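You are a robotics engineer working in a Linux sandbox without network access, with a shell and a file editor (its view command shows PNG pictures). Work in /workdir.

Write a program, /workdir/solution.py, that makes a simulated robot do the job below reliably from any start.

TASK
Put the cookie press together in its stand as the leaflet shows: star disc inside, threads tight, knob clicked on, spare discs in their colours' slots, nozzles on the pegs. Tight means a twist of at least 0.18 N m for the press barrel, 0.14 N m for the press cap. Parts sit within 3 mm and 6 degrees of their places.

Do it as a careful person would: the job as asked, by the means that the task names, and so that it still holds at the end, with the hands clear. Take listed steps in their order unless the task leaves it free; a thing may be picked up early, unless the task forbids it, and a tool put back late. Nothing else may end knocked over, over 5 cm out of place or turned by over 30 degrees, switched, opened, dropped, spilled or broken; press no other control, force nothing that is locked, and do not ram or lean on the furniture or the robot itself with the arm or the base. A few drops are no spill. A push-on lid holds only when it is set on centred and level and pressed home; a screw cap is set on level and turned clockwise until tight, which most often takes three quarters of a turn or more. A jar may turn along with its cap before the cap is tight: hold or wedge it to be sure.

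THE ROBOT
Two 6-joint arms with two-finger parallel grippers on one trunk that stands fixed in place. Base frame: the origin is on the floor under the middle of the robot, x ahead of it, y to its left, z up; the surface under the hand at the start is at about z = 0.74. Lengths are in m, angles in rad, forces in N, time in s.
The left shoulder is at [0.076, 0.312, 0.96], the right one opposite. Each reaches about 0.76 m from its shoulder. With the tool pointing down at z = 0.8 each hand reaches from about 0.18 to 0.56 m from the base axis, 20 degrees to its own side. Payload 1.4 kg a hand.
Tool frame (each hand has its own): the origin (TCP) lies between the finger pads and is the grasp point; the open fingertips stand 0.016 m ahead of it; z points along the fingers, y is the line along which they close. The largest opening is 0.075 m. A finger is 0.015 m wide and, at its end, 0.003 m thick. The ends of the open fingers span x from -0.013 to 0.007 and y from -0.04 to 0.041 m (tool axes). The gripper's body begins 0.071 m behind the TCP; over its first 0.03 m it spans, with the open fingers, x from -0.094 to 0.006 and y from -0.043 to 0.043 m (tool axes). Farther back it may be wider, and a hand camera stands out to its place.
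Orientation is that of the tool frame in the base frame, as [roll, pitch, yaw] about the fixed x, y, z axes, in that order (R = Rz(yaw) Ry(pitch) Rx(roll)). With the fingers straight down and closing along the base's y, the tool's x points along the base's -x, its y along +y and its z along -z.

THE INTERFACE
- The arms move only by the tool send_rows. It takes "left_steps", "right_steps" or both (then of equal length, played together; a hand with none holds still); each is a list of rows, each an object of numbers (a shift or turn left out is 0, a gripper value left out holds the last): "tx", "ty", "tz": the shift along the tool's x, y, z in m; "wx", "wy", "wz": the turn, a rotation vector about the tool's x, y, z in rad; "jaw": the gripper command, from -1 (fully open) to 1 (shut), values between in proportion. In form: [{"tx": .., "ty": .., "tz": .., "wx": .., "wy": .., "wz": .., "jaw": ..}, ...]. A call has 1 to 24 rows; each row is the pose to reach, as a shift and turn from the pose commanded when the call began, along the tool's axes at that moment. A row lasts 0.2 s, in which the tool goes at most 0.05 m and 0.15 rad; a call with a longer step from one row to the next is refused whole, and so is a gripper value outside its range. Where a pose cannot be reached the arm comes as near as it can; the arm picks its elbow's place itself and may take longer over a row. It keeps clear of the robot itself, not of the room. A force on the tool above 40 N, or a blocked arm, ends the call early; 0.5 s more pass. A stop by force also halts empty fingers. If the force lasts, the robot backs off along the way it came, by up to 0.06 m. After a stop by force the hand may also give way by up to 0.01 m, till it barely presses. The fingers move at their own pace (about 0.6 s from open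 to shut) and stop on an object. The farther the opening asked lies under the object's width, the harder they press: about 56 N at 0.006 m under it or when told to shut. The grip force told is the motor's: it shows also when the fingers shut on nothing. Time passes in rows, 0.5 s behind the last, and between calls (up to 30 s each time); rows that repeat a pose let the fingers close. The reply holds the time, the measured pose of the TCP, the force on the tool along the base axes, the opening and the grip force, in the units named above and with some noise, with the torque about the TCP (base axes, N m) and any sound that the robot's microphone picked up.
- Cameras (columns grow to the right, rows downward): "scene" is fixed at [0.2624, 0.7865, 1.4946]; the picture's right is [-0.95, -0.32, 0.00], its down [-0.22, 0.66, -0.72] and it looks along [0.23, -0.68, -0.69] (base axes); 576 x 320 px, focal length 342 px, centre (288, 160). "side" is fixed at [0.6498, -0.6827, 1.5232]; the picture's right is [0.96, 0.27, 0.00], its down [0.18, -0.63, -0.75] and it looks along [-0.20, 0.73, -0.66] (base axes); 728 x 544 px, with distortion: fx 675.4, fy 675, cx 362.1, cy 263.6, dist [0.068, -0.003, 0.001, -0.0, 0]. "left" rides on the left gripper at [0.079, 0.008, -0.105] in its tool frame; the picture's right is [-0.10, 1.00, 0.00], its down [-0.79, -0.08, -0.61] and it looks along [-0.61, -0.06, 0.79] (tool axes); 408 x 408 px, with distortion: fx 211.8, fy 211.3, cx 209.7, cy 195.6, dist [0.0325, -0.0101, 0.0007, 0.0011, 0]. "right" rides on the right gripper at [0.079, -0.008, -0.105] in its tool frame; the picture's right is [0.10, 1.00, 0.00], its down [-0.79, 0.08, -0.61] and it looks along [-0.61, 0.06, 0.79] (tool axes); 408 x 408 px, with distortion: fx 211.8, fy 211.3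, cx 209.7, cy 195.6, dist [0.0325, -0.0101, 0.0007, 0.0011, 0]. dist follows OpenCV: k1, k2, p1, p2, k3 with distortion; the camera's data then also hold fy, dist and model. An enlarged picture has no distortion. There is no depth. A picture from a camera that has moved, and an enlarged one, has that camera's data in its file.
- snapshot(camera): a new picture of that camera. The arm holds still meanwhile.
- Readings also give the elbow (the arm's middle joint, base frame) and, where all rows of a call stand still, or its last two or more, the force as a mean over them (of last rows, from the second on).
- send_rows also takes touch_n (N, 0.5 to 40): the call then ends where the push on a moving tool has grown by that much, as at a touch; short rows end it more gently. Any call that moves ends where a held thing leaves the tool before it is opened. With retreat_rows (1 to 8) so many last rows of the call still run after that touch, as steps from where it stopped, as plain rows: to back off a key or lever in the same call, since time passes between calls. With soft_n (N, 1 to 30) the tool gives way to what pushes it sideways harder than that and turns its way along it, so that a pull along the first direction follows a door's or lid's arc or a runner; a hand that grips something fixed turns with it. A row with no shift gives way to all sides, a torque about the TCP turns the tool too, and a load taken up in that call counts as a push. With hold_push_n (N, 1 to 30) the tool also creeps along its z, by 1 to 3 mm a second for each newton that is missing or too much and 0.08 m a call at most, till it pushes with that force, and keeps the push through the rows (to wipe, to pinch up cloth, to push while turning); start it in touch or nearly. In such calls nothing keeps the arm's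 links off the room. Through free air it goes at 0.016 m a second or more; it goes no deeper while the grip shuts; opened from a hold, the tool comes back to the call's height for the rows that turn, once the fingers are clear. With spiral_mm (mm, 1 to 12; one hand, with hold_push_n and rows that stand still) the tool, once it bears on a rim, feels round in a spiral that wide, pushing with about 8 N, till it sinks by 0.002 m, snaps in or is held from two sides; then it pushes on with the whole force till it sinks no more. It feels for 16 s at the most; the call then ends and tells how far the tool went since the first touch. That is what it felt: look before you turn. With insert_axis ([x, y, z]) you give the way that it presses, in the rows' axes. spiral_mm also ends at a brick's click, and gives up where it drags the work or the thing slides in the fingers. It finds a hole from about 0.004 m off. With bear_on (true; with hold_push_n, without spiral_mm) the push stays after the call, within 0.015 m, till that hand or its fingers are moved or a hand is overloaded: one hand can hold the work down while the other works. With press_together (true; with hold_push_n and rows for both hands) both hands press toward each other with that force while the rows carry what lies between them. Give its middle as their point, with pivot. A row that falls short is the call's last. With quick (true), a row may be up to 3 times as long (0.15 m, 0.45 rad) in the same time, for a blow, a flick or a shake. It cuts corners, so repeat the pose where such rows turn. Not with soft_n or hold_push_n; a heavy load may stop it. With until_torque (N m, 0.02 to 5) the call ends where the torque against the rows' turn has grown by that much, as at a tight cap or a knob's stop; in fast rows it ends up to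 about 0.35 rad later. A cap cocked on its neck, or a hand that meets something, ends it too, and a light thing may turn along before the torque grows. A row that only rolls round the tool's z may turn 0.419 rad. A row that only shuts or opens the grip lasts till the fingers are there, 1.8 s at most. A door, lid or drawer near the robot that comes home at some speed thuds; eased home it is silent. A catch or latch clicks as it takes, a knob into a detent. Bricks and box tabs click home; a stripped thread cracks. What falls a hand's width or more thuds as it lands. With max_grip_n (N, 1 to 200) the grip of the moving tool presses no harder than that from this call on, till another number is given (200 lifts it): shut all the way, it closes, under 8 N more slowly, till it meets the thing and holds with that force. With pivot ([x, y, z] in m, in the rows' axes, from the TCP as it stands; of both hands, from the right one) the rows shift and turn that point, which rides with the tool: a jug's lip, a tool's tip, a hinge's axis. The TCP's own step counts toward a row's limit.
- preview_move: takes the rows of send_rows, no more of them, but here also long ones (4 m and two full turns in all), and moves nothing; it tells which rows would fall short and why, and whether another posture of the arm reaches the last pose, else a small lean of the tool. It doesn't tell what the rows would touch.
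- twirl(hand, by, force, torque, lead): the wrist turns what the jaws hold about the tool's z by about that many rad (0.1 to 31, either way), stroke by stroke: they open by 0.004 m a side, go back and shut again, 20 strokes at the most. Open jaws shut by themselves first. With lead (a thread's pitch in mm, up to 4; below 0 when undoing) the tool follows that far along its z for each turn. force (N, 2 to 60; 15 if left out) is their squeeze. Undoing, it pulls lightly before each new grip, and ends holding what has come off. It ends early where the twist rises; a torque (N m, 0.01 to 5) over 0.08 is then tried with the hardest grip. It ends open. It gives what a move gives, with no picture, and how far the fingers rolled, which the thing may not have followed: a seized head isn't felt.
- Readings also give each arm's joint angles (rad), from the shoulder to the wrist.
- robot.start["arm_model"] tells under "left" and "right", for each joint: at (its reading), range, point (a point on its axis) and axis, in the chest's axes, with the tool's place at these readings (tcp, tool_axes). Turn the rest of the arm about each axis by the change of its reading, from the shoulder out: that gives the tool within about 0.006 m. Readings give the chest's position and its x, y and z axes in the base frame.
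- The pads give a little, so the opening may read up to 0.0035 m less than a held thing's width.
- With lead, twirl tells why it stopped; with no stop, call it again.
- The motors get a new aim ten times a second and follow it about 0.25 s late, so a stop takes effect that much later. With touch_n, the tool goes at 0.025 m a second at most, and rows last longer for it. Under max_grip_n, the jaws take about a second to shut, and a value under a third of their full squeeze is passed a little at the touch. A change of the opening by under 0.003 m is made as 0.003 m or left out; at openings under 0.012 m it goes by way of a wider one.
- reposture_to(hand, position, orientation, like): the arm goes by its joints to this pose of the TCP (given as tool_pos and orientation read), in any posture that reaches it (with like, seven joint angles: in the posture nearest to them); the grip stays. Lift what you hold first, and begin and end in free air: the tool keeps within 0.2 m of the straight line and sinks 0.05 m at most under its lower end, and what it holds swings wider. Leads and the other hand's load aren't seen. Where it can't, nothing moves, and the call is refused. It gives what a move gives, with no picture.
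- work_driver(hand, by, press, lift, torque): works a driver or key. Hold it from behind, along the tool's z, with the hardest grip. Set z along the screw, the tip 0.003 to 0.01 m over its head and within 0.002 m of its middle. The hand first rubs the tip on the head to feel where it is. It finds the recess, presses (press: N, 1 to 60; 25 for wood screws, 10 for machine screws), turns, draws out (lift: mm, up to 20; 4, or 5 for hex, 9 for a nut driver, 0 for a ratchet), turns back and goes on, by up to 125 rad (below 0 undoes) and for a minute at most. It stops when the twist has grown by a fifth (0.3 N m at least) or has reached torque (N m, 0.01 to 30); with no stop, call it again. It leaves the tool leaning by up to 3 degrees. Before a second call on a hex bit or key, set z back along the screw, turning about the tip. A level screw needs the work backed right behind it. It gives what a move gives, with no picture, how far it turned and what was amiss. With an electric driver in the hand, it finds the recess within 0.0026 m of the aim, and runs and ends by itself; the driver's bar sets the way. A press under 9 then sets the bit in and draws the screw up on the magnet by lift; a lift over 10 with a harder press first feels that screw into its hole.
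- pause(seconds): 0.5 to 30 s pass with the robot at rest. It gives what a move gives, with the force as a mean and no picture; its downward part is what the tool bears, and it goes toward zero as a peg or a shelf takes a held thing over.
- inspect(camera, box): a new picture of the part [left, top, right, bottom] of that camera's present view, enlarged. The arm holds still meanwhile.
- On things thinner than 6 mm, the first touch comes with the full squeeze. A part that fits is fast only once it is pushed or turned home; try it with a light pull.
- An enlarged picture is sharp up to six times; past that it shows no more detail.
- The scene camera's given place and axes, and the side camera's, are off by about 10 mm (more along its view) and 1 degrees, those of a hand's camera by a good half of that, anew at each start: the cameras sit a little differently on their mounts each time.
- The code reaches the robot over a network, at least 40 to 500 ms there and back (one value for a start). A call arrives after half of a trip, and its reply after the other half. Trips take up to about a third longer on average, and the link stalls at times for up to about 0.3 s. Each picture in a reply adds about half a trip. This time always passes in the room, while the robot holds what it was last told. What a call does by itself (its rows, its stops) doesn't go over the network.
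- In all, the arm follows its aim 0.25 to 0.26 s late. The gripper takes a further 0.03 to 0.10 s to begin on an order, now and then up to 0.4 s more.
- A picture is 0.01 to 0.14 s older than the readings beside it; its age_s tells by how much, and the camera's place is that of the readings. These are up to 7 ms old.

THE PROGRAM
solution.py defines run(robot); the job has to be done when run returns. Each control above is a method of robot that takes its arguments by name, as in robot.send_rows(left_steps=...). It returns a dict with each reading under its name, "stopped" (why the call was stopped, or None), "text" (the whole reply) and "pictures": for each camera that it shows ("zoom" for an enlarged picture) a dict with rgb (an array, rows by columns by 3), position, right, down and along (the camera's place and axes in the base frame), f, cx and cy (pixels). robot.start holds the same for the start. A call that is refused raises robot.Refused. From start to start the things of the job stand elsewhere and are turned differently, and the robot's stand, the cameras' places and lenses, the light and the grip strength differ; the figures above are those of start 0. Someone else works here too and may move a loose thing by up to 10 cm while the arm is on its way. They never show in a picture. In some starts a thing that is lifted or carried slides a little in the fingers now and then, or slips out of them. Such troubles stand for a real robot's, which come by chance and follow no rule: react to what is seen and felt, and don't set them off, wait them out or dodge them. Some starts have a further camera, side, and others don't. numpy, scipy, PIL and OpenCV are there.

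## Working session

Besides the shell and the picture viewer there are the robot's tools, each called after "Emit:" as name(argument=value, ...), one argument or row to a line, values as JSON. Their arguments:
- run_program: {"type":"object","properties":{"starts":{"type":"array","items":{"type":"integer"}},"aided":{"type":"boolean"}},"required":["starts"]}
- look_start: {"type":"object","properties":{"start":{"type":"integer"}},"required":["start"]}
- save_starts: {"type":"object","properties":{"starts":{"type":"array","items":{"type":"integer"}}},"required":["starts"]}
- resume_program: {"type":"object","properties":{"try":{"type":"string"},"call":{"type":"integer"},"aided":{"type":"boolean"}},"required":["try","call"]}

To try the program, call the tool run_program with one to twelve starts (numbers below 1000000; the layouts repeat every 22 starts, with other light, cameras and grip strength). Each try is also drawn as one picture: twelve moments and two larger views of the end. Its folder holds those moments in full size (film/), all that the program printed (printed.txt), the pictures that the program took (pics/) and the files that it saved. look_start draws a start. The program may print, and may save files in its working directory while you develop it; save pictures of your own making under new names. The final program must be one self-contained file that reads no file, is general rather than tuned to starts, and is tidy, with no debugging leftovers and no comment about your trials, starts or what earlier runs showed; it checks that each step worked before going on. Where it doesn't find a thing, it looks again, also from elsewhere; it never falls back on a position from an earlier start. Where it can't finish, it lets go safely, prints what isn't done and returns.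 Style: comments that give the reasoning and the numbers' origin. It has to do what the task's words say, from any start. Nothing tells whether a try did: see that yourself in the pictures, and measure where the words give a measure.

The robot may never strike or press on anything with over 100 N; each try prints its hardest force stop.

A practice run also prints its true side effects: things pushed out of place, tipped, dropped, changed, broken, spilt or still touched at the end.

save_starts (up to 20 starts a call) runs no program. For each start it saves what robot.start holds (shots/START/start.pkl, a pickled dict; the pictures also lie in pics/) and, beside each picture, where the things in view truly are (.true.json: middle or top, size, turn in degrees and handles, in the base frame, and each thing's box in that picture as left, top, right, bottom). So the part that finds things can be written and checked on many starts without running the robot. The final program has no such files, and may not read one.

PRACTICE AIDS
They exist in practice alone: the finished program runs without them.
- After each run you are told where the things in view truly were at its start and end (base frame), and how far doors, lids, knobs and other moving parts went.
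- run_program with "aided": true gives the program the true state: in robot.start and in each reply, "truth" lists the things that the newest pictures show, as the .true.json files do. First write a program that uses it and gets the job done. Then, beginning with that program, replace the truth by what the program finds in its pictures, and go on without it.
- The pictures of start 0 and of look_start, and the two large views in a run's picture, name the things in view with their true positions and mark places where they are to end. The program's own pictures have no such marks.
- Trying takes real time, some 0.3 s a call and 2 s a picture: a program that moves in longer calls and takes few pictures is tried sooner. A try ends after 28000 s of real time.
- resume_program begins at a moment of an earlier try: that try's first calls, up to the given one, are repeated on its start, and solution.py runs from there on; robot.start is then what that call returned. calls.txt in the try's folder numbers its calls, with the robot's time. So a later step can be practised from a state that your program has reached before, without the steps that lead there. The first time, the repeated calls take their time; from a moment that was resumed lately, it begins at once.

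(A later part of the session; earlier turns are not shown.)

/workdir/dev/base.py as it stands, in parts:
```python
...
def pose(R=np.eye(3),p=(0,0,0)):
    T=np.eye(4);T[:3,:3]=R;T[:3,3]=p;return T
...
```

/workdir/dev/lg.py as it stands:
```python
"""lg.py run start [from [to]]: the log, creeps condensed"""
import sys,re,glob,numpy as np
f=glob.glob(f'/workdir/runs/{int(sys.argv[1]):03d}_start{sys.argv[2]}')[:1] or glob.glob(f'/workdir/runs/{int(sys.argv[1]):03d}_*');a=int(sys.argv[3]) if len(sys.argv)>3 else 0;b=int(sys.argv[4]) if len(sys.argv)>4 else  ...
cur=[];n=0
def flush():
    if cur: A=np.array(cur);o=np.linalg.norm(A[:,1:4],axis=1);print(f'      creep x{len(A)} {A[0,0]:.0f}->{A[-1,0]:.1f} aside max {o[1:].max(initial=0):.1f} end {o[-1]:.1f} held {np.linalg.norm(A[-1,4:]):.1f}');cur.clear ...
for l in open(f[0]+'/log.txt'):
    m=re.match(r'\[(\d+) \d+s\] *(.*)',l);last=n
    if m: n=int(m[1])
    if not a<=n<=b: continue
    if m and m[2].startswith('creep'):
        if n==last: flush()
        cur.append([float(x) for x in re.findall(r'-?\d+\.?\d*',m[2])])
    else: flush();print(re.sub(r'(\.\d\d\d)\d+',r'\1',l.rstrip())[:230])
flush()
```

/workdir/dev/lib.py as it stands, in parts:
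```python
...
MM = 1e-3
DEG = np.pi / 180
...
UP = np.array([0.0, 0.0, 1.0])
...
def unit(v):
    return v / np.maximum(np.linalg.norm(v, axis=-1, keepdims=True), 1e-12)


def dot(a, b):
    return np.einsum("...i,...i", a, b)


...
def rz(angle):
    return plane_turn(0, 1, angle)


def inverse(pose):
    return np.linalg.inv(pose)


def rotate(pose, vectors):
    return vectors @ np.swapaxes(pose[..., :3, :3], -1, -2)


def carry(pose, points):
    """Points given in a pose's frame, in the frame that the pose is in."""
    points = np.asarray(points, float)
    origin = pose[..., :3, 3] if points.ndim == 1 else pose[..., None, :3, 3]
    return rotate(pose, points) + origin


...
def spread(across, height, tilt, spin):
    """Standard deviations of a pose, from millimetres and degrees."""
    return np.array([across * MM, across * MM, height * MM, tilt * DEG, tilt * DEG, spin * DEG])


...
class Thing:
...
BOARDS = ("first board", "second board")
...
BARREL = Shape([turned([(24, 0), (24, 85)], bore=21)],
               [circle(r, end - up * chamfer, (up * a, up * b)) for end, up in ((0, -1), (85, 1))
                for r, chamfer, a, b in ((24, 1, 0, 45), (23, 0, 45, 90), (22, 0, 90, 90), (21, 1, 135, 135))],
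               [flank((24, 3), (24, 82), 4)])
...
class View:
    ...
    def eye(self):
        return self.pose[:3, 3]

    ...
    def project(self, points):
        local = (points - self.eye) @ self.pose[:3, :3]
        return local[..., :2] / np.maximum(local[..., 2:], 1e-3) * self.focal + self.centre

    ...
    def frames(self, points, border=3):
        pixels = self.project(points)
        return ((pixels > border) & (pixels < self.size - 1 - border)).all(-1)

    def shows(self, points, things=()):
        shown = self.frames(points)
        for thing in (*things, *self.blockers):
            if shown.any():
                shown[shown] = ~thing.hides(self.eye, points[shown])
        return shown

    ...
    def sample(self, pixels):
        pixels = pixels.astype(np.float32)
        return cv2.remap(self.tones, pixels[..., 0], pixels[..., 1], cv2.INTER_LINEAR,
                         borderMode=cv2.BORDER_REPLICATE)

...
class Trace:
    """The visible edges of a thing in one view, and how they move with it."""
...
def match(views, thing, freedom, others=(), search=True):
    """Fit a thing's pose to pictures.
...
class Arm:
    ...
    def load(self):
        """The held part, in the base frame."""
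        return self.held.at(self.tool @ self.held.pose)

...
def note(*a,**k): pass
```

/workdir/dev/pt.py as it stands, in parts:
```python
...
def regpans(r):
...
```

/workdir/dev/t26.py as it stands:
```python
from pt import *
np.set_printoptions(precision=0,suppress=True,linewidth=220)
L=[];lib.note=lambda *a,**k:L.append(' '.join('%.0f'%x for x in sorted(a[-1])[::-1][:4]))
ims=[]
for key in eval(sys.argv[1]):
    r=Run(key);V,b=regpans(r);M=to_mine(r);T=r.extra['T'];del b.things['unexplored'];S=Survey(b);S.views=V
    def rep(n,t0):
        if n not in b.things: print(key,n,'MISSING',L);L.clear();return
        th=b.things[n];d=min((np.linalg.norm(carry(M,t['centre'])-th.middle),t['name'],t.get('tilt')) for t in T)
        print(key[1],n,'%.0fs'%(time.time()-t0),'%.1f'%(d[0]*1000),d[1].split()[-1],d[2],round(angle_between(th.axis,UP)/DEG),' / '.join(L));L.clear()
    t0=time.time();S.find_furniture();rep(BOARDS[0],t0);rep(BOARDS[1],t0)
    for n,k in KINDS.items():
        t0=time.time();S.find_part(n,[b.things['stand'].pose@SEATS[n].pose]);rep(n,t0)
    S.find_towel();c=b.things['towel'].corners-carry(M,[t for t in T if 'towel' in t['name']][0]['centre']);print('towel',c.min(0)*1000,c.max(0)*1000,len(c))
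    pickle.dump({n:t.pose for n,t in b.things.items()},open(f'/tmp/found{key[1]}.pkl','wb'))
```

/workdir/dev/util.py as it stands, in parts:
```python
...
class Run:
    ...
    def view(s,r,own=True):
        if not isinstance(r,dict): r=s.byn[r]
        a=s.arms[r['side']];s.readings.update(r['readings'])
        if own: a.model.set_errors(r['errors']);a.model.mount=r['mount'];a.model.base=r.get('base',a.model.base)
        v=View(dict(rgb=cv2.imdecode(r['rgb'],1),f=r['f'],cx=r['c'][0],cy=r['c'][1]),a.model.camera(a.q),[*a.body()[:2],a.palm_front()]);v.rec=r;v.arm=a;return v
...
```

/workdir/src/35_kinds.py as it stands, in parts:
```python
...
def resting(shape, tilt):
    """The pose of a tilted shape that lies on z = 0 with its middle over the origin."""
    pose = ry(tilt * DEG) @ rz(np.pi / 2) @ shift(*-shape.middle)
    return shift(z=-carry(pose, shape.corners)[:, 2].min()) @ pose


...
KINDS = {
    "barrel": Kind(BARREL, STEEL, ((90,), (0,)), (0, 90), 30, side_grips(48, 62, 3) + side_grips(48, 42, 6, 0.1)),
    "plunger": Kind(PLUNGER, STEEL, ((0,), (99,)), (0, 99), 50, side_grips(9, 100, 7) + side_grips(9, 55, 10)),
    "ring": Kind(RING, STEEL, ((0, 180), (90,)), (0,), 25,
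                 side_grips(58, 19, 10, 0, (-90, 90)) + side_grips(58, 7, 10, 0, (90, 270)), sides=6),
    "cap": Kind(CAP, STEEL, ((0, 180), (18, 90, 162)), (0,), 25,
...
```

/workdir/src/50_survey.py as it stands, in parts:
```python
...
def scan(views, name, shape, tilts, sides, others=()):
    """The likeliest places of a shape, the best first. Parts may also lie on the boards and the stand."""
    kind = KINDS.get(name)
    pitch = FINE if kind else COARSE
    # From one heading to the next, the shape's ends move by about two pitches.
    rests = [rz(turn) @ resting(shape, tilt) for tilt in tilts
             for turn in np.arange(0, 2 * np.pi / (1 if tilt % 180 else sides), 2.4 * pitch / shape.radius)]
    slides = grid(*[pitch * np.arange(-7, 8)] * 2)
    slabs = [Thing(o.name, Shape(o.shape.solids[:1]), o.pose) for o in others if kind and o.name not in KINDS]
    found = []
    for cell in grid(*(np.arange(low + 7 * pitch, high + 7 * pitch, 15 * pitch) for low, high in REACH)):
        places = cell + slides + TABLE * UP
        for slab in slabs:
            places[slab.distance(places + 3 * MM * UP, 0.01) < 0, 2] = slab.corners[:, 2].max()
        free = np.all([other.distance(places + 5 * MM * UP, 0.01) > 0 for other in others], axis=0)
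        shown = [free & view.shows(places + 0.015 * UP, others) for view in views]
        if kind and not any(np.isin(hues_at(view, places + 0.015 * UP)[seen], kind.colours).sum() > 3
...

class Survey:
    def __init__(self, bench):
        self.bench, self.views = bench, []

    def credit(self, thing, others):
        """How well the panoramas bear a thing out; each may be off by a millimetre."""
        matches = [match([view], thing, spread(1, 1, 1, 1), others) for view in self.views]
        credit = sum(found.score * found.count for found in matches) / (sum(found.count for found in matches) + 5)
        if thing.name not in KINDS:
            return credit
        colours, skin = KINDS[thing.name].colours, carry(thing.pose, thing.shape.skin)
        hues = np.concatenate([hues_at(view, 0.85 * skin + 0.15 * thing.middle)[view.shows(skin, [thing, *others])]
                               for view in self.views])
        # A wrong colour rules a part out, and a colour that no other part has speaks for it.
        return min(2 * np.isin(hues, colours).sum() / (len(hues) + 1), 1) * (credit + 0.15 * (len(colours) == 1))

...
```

View /workdir/dev/m.png

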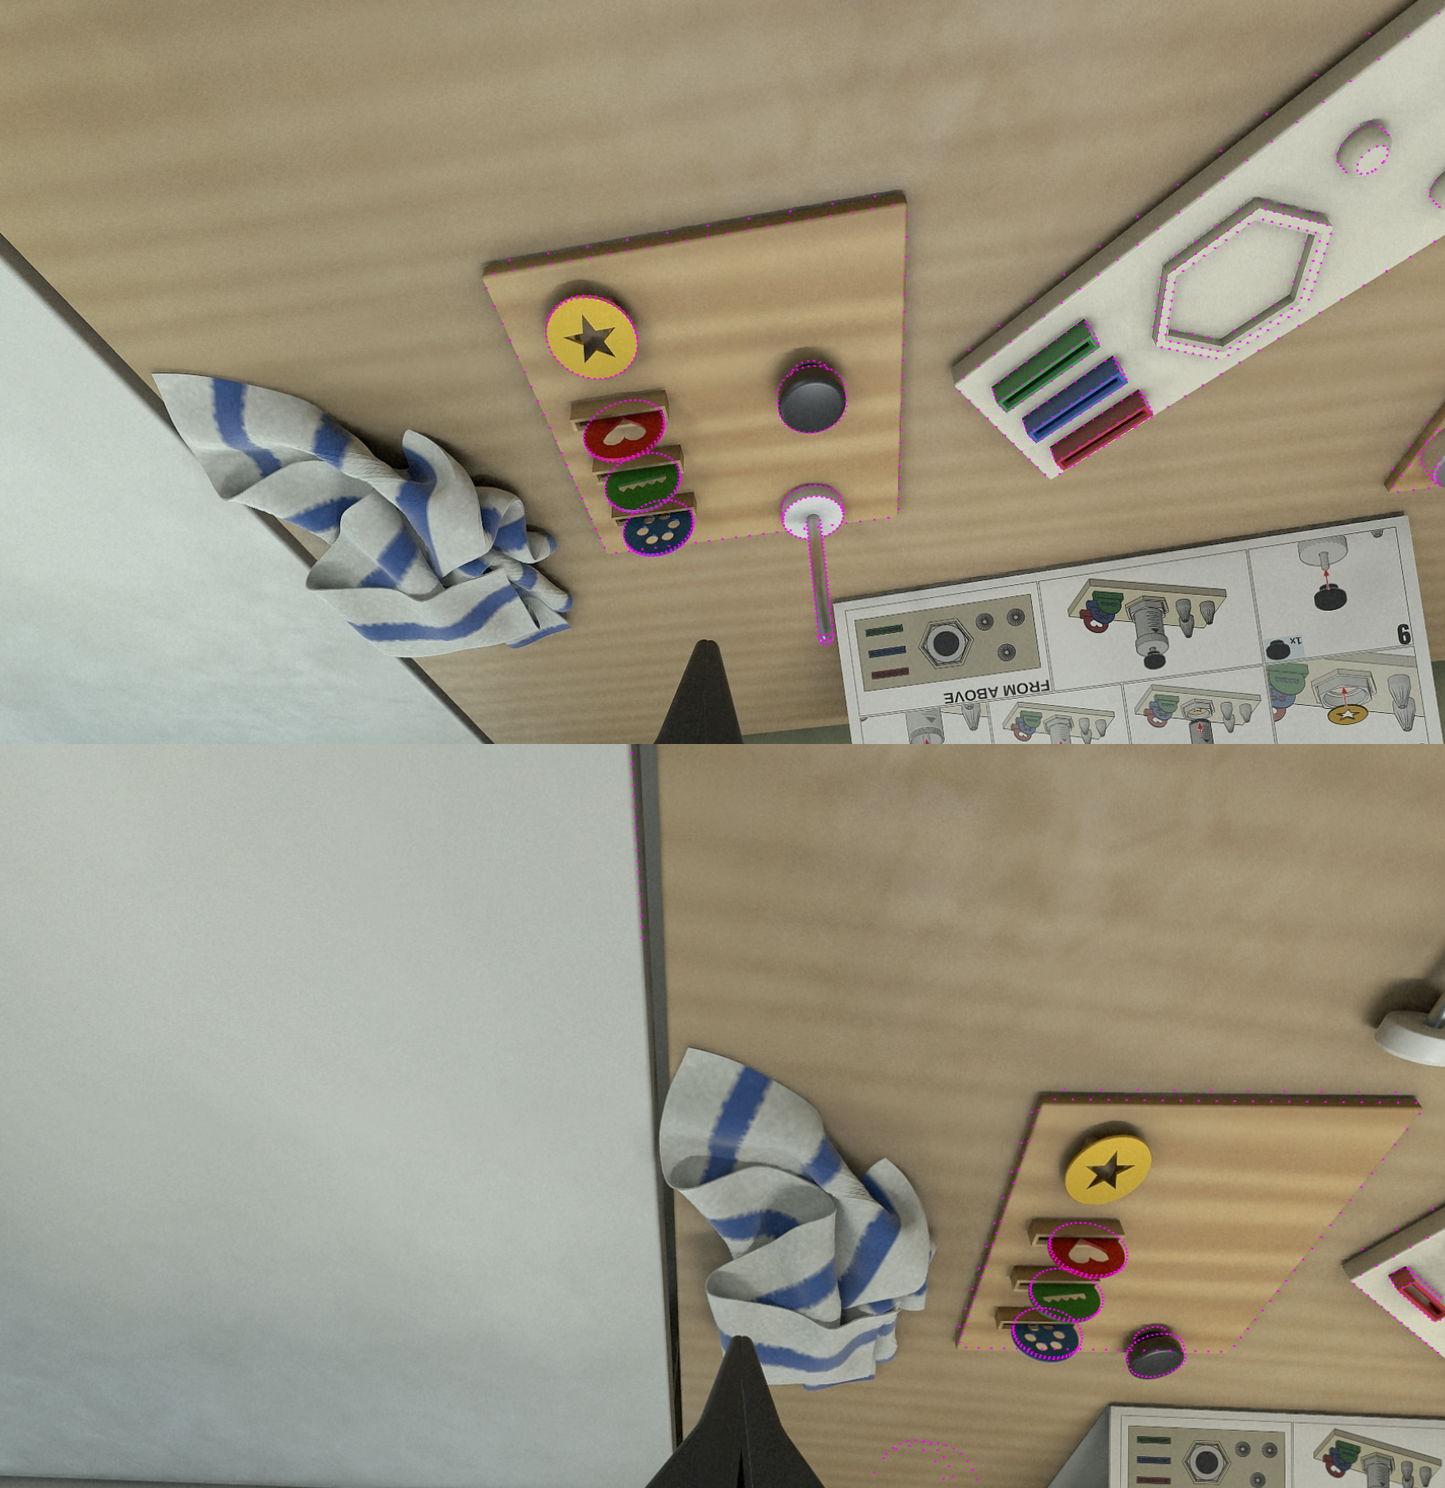

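```bash
cd /workdir; python3 - <<'E'
p='src/50_survey.py';s=open(p).read()
s=s.replace('''    rests = [rz(turn) @ resting(shape, tilt) for tilt in tilts
             for turn in np.arange(0, 2 * np.pi / (1 if tilt % 180 else sides), 2.4 * pitch / shape.radius)]
''','''    rests = [rz(turn - np.pi / sides) @ (resting(shape, tilt) if kind else np.eye(4)) for tilt in tilts
             for turn in np.arange(0, 2 * np.pi / (1 if tilt % 180 else sides), 2.4 * pitch / shape.radius)]
''').replace('if kind and o.name not in KINDS]','if kind and o.name in ("stand", *BOARDS)]')
s=s.replace('''(sum(found.count for found in matches) + 5)
''','''(sum(found.count for found in matches) + 5)
        credit *= min(sum(Trace(view, thing, others).share for view in self.views) / 1.1, 1)  # a glimpse proves little
''')
open(p,'w').write(s)
p='src/35_kinds.py';s=open(p).read()
s=s.replace('STEEL, ((90,), (0,)), (0, 90)','STEEL, ((90,), (0, 76)), (0, 90)')
open(p,'w').write(s)
E
cd dev; python3 t26.py "[(31,26),(31,27)]" > /tmp/a.txt & sleep 2; python3 t26.py "[(16,13),(16,5)]" >/tmp/b.txt; wait; cat /tmp/a.txt /tmp/b.txt | grep 'first board\|barrel\|plunger\|third\|MISS\|towel'
cat > t28.py <<'E'
from pt import *
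rows=[]
for key in [(31,23),(31,25),(31,26),(31,27),(31,28),(16,7),(16,13)]:
    r=Run(key);V,b=regpans(r);F=pickle.load(open(f'/tmp/found{key[1]}.pkl','rb'));t0=Thing('barrel',BARREL,F['barrel']);ims=[]
    up=rotate(inverse(t0.pose),UP);t0.pose=t0.pose@rz(np.arctan2(up[1],up[0]))
    for v in V:
        t=match([v],t0,spread(1.5,1.5,1,1)).thing
        A,Z=np.meshgrid(np.arange(-180,180)*DEG,np.arange(0,85,.5));N=np.stack([np.cos(A),np.sin(A),0*A],-1).reshape(-1,3);P=carry(t.pose,(24*N+Z.reshape(-1,1)*UP)*MM)
        ok=(dot(rotate(t.pose,N),unit(v.eye-P))>.2)&v.frames(P);u=v.project(P).reshape(*A.shape,2).astype(np.float32)
        ims.append(cv2.remap(v.rgb[...,::-1].copy(),u[...,0],u[...,1],1)*ok.reshape(*A.shape,1))
    rows.append(np.hstack(ims))
cv2.imwrite('m.png',np.vstack(rows))
E
python3 t28.py
```

```text
26 first board 17s 2.0 board 0 0  / 91 91 90 90 /  / 74 74 74 67 /  / 64 64 34 33 / 62 27 22 17
26 barrel 23s 4.1 barrel 90 91 12 / 71 70 40 40
26 plunger 4s 1.8 plunger 0 0 13 / 79 35 35 30
26 third nozzle 12s 3.3 nozzle 106 106 14 / 38 36 32 28 / 83 47 45 44
towel [-157. -101.  -23.] [107. 103.  27.] 30
27 first board 15s 1.7 board 0 0  / 92 92 92 83 /  / 79 78 69 69 /  / 69 69 32 30 / 47 20 16 11
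27 barrel 42s 2.8 barrel 103 77 11 / 62 53 53 39 / 72 71 43 36
27 plunger 4s 1.9 plunger 0 0 9 / 82 28 24 23
27 third nozzle 13s 2.2 nozzle 106 105 16 / 26 26 26 25 / 50 37 36 33
towel [-145.  -59.  -23.] [89. 73. 27.] 22
13 first board 16s 0.8 board 0 0  / 93 93 93 88 /  / 72 72 72 72 /  / 67 67 38 30 / 53 28 24 13
13 barrel 43s 1.6 barrel 102 79 16 / 45 42 29 28 / 62 38 35 35
13 plunger 28s 1.9 plunger 99 99 11 / 31 30 30 29 / 74 73 58 36
13 third nozzle 13s 1.0 nozzle 106 104 21 / 34 34 32 27 / 64 60 40 38
towel [-151. -100.  -23.] [113.  80.  27.] 22
5 first board 14s 1.9 board 0 0  / 91 90 90 84 /  / 80 80 70 70 /  / 70 70 68 39 / 54 26 20 16
5 barrel 34s 3.1 barrel 103 78 11 / 53 53 34 30 / 70 40 38 33
5 plunger 2s 1.7 plunger 0 0 14 / 84 30 30 30
5 third nozzle 9s 2.4 nozzle 106 107 18 / 36 30 28 28 / 56 53 41 36
towel [-150.  -60.  -23.] [114.  72.  27.] 26
```

View /workdir/dev/m.png

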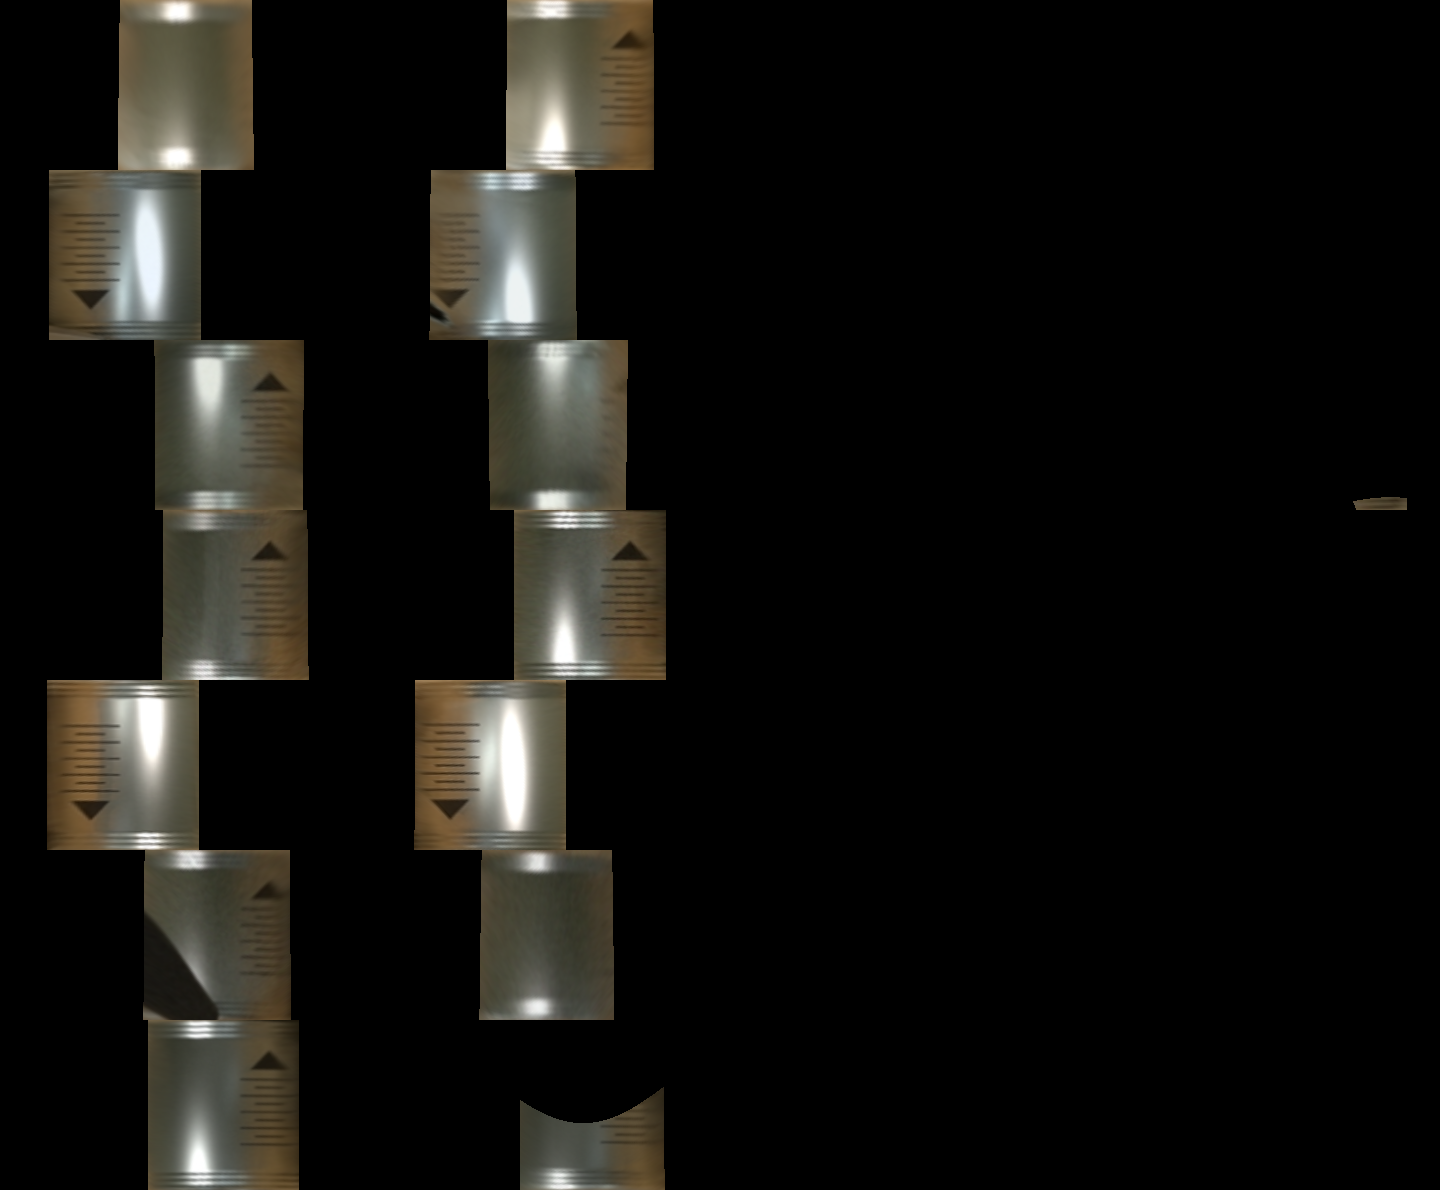

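```bash
cd /workdir; python3 - <<'E'
p='src/50_survey.py';s=open(p).read()
new='''def arrow_sense(view, barrel, others):
    """How much better the barrel's print fits with its arrow along z than against it, -1 to 1."""
    barrel = match([view], barrel, spread(1.5, 1.5, 1, 1), others).thing
    angle, z = np.meshgrid(np.arange(-120, 121, 2), np.arange(10, 75.1, 0.5))
    normals = rz(angle.ravel() * DEG + np.arctan2(*carry(inverse(barrel.pose), view.eye)[1::-1]))[:, :3, 0]
    points = carry(barrel.pose, (24 * normals + z.reshape(-1, 1) * UP) * MM)
    shown = (dot(rotate(barrel.pose, normals), unit(view.eye - points)) > 0.25) & view.shows(points, others)
    unrolled = view.sample(view.project(points).reshape(*z.shape, 2))[..., 1]
    ink = cv2.morphologyEx(unrolled, cv2.MORPH_BLACKHAT, np.ones((25, 1))).clip(0, 0.4) * shown.reshape(z.shape)
    # The print: nine lines of a scale, long and short in turn, under a triangle.
    line = (z - 22.7) / 4.2
    scale = (np.abs(line - line.round().clip(0, 8)) < 0.13) & (np.abs(angle) < 29 - 14 * (line.round() % 2))
    triangle = (z > 61) & (np.abs(angle) < 1.8 * (70.5 - z))
    stamp = cv2.GaussianBlur(np.float32(0.7 * scale + triangle), (0, 0), 1)[4:-4, 44:-44]
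    along, against = (cv2.matchTemplate(ink, way, cv2.TM_CCOEFF_NORMED).max() for way in (stamp, stamp[::-1].copy()))
    note("arrow", along, against)
    return along - against if max(along, against) > 0.45 else 0.0


class Survey:'''
open(p,'w').write(s.replace('class Survey:',new))
E
cd dev; cat > t28.py <<'E'
from pt import *
lib.note=lambda *a,**k:print('(%.2f %.2f)'%a[1:],end=' ')
for key in [(31,23),(31,25),(31,26),(31,27),(31,28),(16,7),(16,13),(16,5)]:
    r=Run(key);V,b=regpans(r);F=pickle.load(open(f'/tmp/found{key[1]}.pkl','rb'));t0=Thing('barrel',BARREL,F['barrel'])
    print(key,np.array([arrow_sense(v,t0,[]) for v in V]))
E
python3 t28.py
```

```text
(0.13 0.33) (0.22 0.82) (0.00 0.00) (0.00 0.00) (31, 23) [ 0.  -0.6  0.   0. ]
(0.90 0.35) (0.73 0.23) (0.00 0.00) (0.00 0.00) (31, 25) [0.555 0.498 0.    0.   ]
(0.21 0.81) (0.28 0.33) (0.00 0.00) (0.00 0.00) (31, 26) [-0.601  0.     0.     0.   ]
(0.26 0.84) (0.37 0.90) (0.00 0.00) (0.00 0.00) (31, 27) [-0.58  -0.531  0.     0.   ]
(0.89 0.39) (0.88 0.39) (0.00 0.00) (0.00 0.00) (31, 28) [0.495 0.486 0.    0.   ]
(0.20 0.78) (0.13 0.29) (0.00 0.00) (0.00 0.00) (16, 7) [-0.582  0.     0.     0.   ]
(0.33 0.88) (0.23 0.29) (0.00 0.00) (0.00 0.00) (16, 13) [-0.554  0.     0.     0.   ]
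(0.34 0.90) (0.28 0.88) (0.00 0.00) (0.00 0.00) (16, 5) [-0.561 -0.602  0.     0.   ]
```

```bash
cd /workdir/dev; cat > t29.py <<'E'
from pt import *
r=Run(23);ims=[cv2.resize(cv2.imdecode(v['rgb'],1)[...,::-1],(300,300)) for v in r.views if any(n=='barrel' for n,_ in v.get('things',[]))][:10]
ims+=[ims[0]*0]*(10-len(ims));cv2.imwrite('m.png',np.vstack([np.hstack(ims[:5]),np.hstack(ims[5:])]))
E
python3 t29.py; grep -h gripped ../runs/*/log.txt | tail -20; grep -h '<<' ../runs/*/log.txt | sed 's/^[^<]*<<//' | sed 's/[0-9.]\+/N/g' | sort | uniq -c | sort -rn | cut -c1-330 | head
```

```text
[66 136s] gripped 0.0014 0.002 22.1
[95 174s] gripped 0.0015 0.002 21.6
[118 206s] gripped 0.0015 0.002 22.0
[141 240s] gripped 0.0237 0.025 10.7
[66 135s] gripped 0.0014 0.002 21.0
[93 175s] gripped 0.0 0.002 39.1
[73 138s] gripped 0.0014 0.002 21.7
[121 185s] gripped 0.0573 0.058 24.7
[165 228s] gripped 0.0461 0.047 9.8
[197 263s] gripped 0.0472 0.048 26.3
[399 494s] gripped 0.008 0.009 34.3
[410 504s] gripped 0.008 0.009 33.9
[480 568s] gripped 0.0561 0.058 24.7
[399 494s] gripped 0.008 0.009 34.2
[531 605s] gripped 0.0559 0.058 24.2
[815 908s] gripped 0.037 0.038 46.1
      7  send_rows left hand out of reach, approached as far as the arm can: row N (row N: joint N at its end (N is at the shoulder); short by N m and N rad)
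      1  send_rows stopped in row N (left hand): the held thing left the tool; the commanded pose is now the measured one
      1  send_rows left hand out of reach, approached as far as the arm can: row N (row N: the arm would meet the robot's body; short by N m and N rad)
      1  send_rows heard: snap
```

View /workdir/dev/m.png

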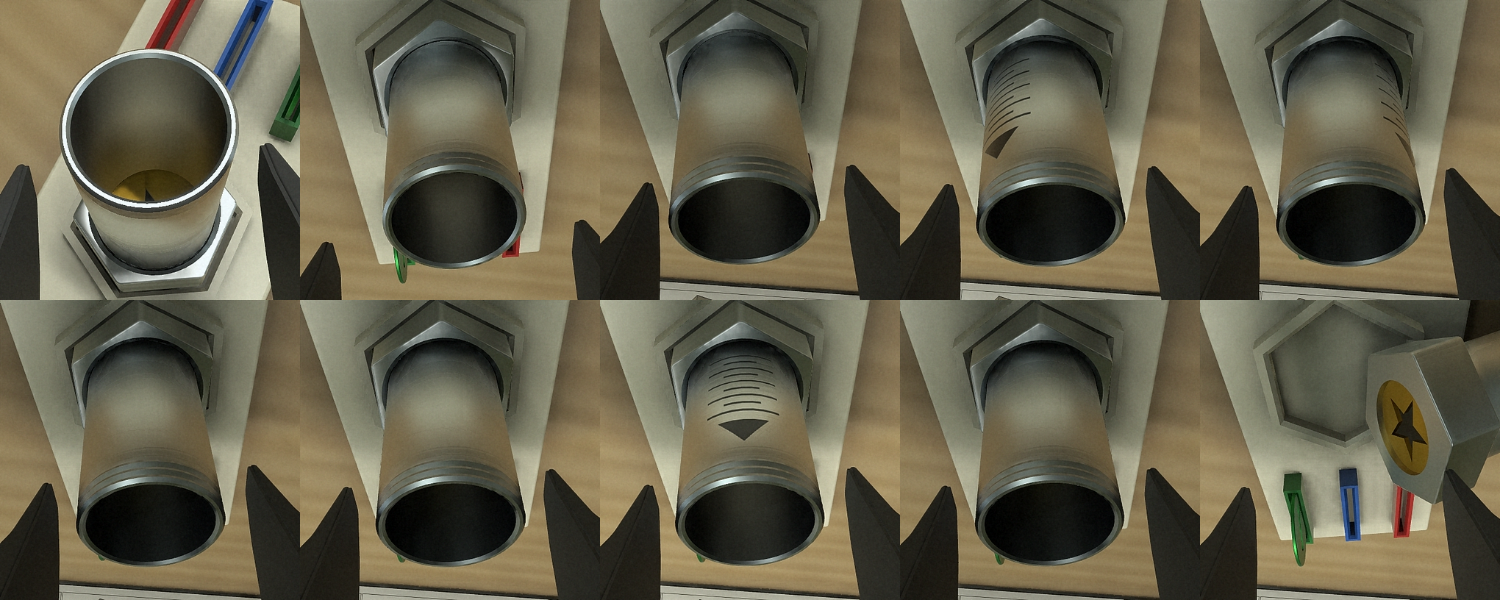

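```bash
cd /workdir; python3 dev/lg.py 30 2 | grep -v 'twist\|spot' | cut -c1-170 | head -120
```

```text
[473 542s]   push 0 81.234 [ 0.9 2.2 81.2] [ 1. -0.5 0.1] [-3.7 -2.4 -1.9]
[474 543s]   push 2 81.123 [-0.6 0.9 80.3] [ 0.6 -0.1 0.1] [0.4 0.2 2.2]
[475 544s]   push 4 80.834 [-0.8 0.4 79.2] [ 0.4 -0. 0.1] [1.2 0.5 5. ]
[476 546s]   push 6 80.383 [-1.3 0.8 78. ] [0.4 0. 0.1] [ 0. -1.1 5.7]
[477 546s]   push 8 78.591 [-1.1 0.1 75.4] [ 0.4 0.2 -0. ] [-2.1 -2.2 6.3]
[478 547s]   push 8 78.588 [-1.3 0.5 75.4] [0.4 0.1 0.1] [ 0.5 1.1 10.1]
[479 548s]   push 10 78.374 [-1.7 0.6 74.4] [0.3 0.2 0.1] [ 1.7 1.8 10.9]
[480 549s]   push 12 74.404 [-2.1 0.3 69.6] [0.3 0.3 0.1] [-1.1 0. 10.7]
[481 550s]   push 12 69.829 [-2.7 0.4 65. ] [0. 0.5 0.2] [-0.2 -0.4 12. ]
[482 552s]   push 12 63.826 [-2.6 0.7 59. ] [0. 0.4 0.2] [-0.2 0.7 10.7]
[483 552s]   push 11 56.137 [-1.5 -0. 51.7] [0. 0.5 0.1] [ 1.5 2.7 11.2]
[484 554s]   push 10 49.725 [-1.8 0.7 45.7] [0. 0.4 0.2] [ 0.2 0.4 10.6]
[485 555s]   push 9 46.217 [-1.4 0.3 42.6] [0. 0.2 0.1] [ 0.4 -0.1 10.3]
[486 555s]   push 9 45.055 [-0.8 0.4 41.5] [0.1 0.2 0.1] [-0.1 0.9 11.1]
[487 556s]   push 9 44.082 [-1.1 0.4 40.5] [0.1 0.2 0.1] [-0.3 0.4 12. ]
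[488 557s]   push 11 38.618 [-2. 0.5 34.2] [-0.1 0.4 0.2] [ 0. 0.4 11.3]
[489 558s]   push 11 33.640 [-1.9 0.8 29.2] [-0. 0.4 0.1] [-0.1 -0.2 11.2]
[490 559s]   push 11 29.189 [-1.5 0.4 24.8] [-0. 0.3 0.1] [-0.5 -0.4 10.7]
[491 560s]   push 11 23.355 [-1.8 0.5 19. ] [0. 0.3 0.1] [-0.6 -0.7 11.1]
[492 562s]   push 11 18.243 [-1.4 0.5 13.8] [-0.1 0.3 0. ] [-0.9 -0.1 11.4]
[493 562s]   push 11 13.210 [-1.1 0.2 8.8] [-0.1 0.3 -0. ] [ 0.3 0.1 11.7]
[494 564s]   push 11 8.66 [-1.6 0.9 4.3] [-0.1 0.3 0.1] [ 0. 0.8 11.2]
[495 565s]   push 11 3.259 [-1.8 1.2 -1.1] [-0.1 0.3 0.1] [ 0.4 0.4 11.8]
[496 566s]   push 11 0.433 [-1.8 1. -4. ] [-0.1 0.3 0.1] [ 0.7 -0.6 10.8]
[497 566s]   push 11 -0.036 [-1.9 1.1 -4.4] [-0.1 0.2 0.1] [ 1.7 0.3 13.6]
[498 568s]   push 13 -0.378 [-1.9 0.1 -5.6] [0. 0.2 0.1] [-0.4 -0.2 16.2]
[499 568s]   push 15 -0.287 [-3.4 0.5 -6.3] [0.1 0.2 0.2] [-0.6 -1.2 17.7]
[500 570s]   push 17 -0.467 [-3.9 -0.4 -7.3] [0. 0.2 0.1] [-0.2 -1.7 20.6]
[501 570s]   push 19 -1.231 [-5.9 -1.3 -8.8] [-0.1 0.6 0.2] [-2.2 -2.1 21.8]
[502 572s]   push 21 -2.706 [ -7.1 -3.1 -11.1] [-0.3 0.9 0.1] [-2. -2.3 23.3]
[503 572s]   push 21 -2.913 [ -6.9 -2.9 -11.3] [-0.3 0.8 0.1] [-3.1 -3. 24.2]
[504 574s]   push 23 -6.551 [ -8.9 -4.2 -15.8] [-0.7 1.3 0.2] [-2.8 -1.3 25.9]
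[506 577s] plunger [0.439, 0.051, 0.82] y106 t1 | barrel [0.438, 0.05, 0.805] y155 t0
[510 581s] plunger [0.439, 0.051, 0.82] y106 t1 | barrel [0.438, 0.05, 0.805] y155 t0
[511 583s] CHECKPOINT cap
[511 583s] plan cap 0.131 L58/-7 (0.42,0.05,t0)
      creep x5 17->-0.9 aside max 3.3 end 0.8 held 0.0
      creep x11 24->0.2 aside max 2.6 end 1.0 held 0.0
[531 605s] gripped 0.055 0.058 24.2
[533 607s] plan cap 0.066 (0.42,0.05,t0)
[542 619s] askew [ 1. -4.1 -53. -0.1 -0.5 0. ] cap [0.438, 0.055, 0.902] y34 t0
      creep x4 14->0.5 aside max 1.0 end 0.2 held 0.0
[550 624s] askew [ -0.6 -3. -39.4 -0.1 -1.1 0. ] cap [0.44, 0.053, 0.888] y34 t0
      creep x3 0->0.3 aside max 1.3 end 0.7 held 0.0
[557 626s] askew [ -0.5 -1.4 -38.5 -0.5 -1.6 0. ] cap [0.44, 0.051, 0.887] y34 t1
      creep x4 -0->-0.1 aside max 1.3 end 0.6 held 0.0
[565 630s] askew [ -0.2 -1.5 -38.6 -0.6 -1.4 0. ] cap [0.44, 0.051, 0.887] y34 t1
      creep x10 -0->-0.3 aside max 2.0 end 0.4 held 0.0
[579 639s] askew [ -0.2 -1. -38.3 -0.6 -1.7 0. ] cap [0.44, 0.051, 0.887] y34 t1
      creep x4 -1->-0.9 aside max 2.0 end 0.6 held 0.0
      creep x18 34->0.5 aside max 1.3 end 0.5 held 2.4
[600 658s]   push 0 5.136 [-0.1 -0. 5.1] [-0.1 -0.1 -0. ] [ 0.9 -2.8 4.2]
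[601 659s]   push 2 5.030 [-0.7 -0.3 4.2] [-0.3 0.1 -0.1] [-1.9 1.3 4.4]
[602 660s]   push 4 5.251 [-1. -0.9 3.7] [-0.3 0.1 -0.2] [ 0.3 -0.4 8.1]
[603 662s] lowered [-0.2 0. 5.4] False
      creep x4 1->1.0 aside max 0.4 end 0.2 held 1.3
[608 670s]   push 0 4.691 [-0.2 -0.3 4.7] [-0.2 -0.1 -0.1] [ 1.5 -1.5 3.4]
[609 672s]   push 2 4.874 [-0.5 -0.5 4.1] [-0.3 0. -0. ] [-0.5 0.1 5.2]
[610 672s]   push 4 4.656 [-1.6 -1.2 3.1] [-0.3 0.1 -0. ] [-2.9 1.3 6. ]
[611 674s] lowered [-0.4 -0. 5.7] False
      creep x1 -1->-0.7 aside max 0.0 end 1.3 held 0.0
[613 680s]   push 0 2.571 [ 0.3 -0.1 2.6] [ 0.1 -0. -0.2] [ 0.5 -1.9 4.9]
[614 681s]   push 2 2.179 [0.8 0.9 1.4] [ 0.4 -0.3 -0.3] [ 1. -0.5 4.8]
[615 682s]   push 4 1.225 [-0.8 -0.6 -0.4] [ 0.2 -0.2 -0.4] [-2. -0.4 6.5]
[616 684s] lowered [-1. -0.9 1.6] False
[622 688s] SEATED cap [ 0.2 -0.1 1.5 -0.4 1. 0. ] cap [0.439, 0.05, 0.85] y33 t0 | stand [0.438, 0.05, 0.756] y15 t0
[623 690s] CHECKPOINT screw cap
[623 690s] sweep 0.598 left 29 7.5
      creep x8 38->0.4 aside max 2.8 end 0.2 held 0.0
      creep x2 -4->-0.9 aside max 1.3 end 1.3 held 0.0
[668 744s] stroke [0.7 1.1 0.7 0.5 0.8 1. 1.1 0.9 0.8 1.1 0.8 1.2 0.5 0.8] 0.28 cap [0.439, 0.052, 0.85] y-78 t1 | ring [0.438, 0.05, 0.768] y72 t1
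      creep x3 -3->-1.6 aside max 1.9 end 0.4 held 0.0
[690 768s] stroke [0.9 0.9 0.8 0.6 0.8 0.5 1.1 0.8 0.3 1.1 1. 0.8 1.1 0.4] 0.28 cap [0.438, 0.051, 0.849] y171 t1 | ring [0.438, 0.05, 0.768] y71 t1
      creep x2 -3->0.3 aside max 1.3 end 1.3 held 0.0
[711 792s] stroke [0.9 0.9 1. 0.6 0.7 0.7 0.8 0.9 0.7 0.6 0.8 0.7 0.5 0.4] 0.28 cap [0.438, 0.052, 0.848] y59 t1 | ring [0.438, 0.05, 0.769] y71 t1
      creep x2 -2->-0.5 aside max 0.3 end 0.3 held 0.0
[732 816s] stroke [0.4 0.9 0.2 1.1 0.5 1. 0.6 0.5 0.7 0.8 0.4 0.6 1. 0.7] 0.28 cap [0.438, 0.051, 0.847] y-52 t1 | ring [0.438, 0.05, 0.768] y71 t1
      creep x3 -2->0.4 aside max 1.7 end 1.2 held 0.0
[754 840s] stroke [0.7 0.5 1. 0.5 0.4 1. 0.9 0.4 0.9 0.7 0.6 0.9 0.5 0.9] 0.28 cap [0.438, 0.051, 0.846] y-164 t1 | ring [0.438, 0.05, 0.768] y71 t1
      creep x3 -2->-0.5 aside max 2.8 end 0.7 held 0.0
[776 866s] stroke [0.4 0.7 0.3 0.8 0.8 0.6 0.4 1. 0.8 0.6 0.9 0.8 1. 0.9] 0.28 cap [0.438, 0.052, 0.846] y85 t1 | ring [0.438, 0.05, 0.769] y71 t1
      creep x2 -2->-2.1 aside max 1.1 end 1.1 held 0.0
[793 883s] stroke [0.4 0.6 1. 1. 1.9 2.6 3.5] 0.28 cap [0.438, 0.051, 0.845] y31 t1 | ring [0.438, 0.05, 0.768] y71 t1
[797 888s] CHECKPOINT knob
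[797 888s] plan knob 0.137 R38/30 (0.42,0.05,t0)
      creep x5 20->0.2 aside max 4.3 end 1.2 held 0.0
      creep x9 26->0.5 aside max 2.1 end 0.3 held 0.0
[815 908s] gripped 0.037 0.038 46.1
[817 910s] plan knob 0.068 (0.42,0.05,t0)
[821 914s] askew [ 0.2 2.9 -28. 0.2 -0.3 0. ] knob [0.436, 0.046, 0.905] y135 t1
      creep x8 11->0.6 aside max 1.9 end 0.8 held 0.0
[831 921s] askew [ -0.1 -0.7 -19.2 -0.3 0.3 0. ] knob [0.437, 0.049, 0.897] y135 t1
      creep x6 10->0.3 aside max 1.7 end 1.4 held 0.0
[837 927s]   push 0 2.916 [ 1.7 -0.2 2.9] [ 0.3 -0.2 -0.2] [-4.4 -4.6 -1.8]
[838 928s]   push 0 0.592 [1.7 0.3 0.6] [ 0.2 -0.3 -0.1] [-0.1 0.2 0.5]
[839 929s]   push 0 0.218 [1.8 0.4 0.2] [ 0.2 -0.3 -0.1] [-1. -1.4 2.2]
[840 930s]   push 2 0.239 [ 1.6 1.4 -0.6] [ 0.3 -0.4 -0. ] [1.7 1.6 6. ]
[841 931s]   push 4 0.227 [ 1.7 1.8 -1.4] [ 0.4 -0.5 -0. ] [2.4 2. 9. ]
[842 932s]   push 6 -0.289 [ 1.7 0.6 -2.7] [ 0.4 -0.3 -0.1] [-2.3 -2.7 7.2]
[843 933s]   push 8 0.084 [ 0.8 0.8 -3.1] [ 0.5 -0.4 0. ] [-0.4 -1.5 9.8]
[844 934s]   push 10 -0.272 [ 0.2 1. -4.3] [ 0.4 -0.3 0.1] [-1.5 -2.1 13. ]
[845 935s]    << send_rows heard: snap
[845 935s]   push 12 -1.096 [-1.1 -0.1 -5.9] [0.1 0. 0.1] [-0.8 -1.9 12.8]
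[846 936s]   push 14 -1.272 [-0.9 -0.8 -6.9] [0. 0.2 0. ] [-0.5 -0.4 16. ]
[847 937s]   push 16 -0.938 [-1.9 0.1 -7.3] [0.1 0.2 0.2] [ 0.7 0.5 20. ]
[848 938s]   push 18 -1.408 [-3.2 -0.2 -8.6] [-0.2 0.3 0.2] [-1.1 -1.8 20.4]
[849 939s]   push 20 -3.065 [ -4.6 -1.1 -11.1] [-0.3 0.6 0.3] [-1.2 -1.3 22.7]
[850 943s] lowered [ 1.1 0.9 -0.8] False
[855 947s] SEATED knob [ 0.3 0.9 -0.2 -1.4 1.1 0. ] knob [0.437, 0.05, 0.877] y135 t0 | stand [0.438, 0.05, 0.756] y15 t0
[856 951s] real 710 in calls 701
```

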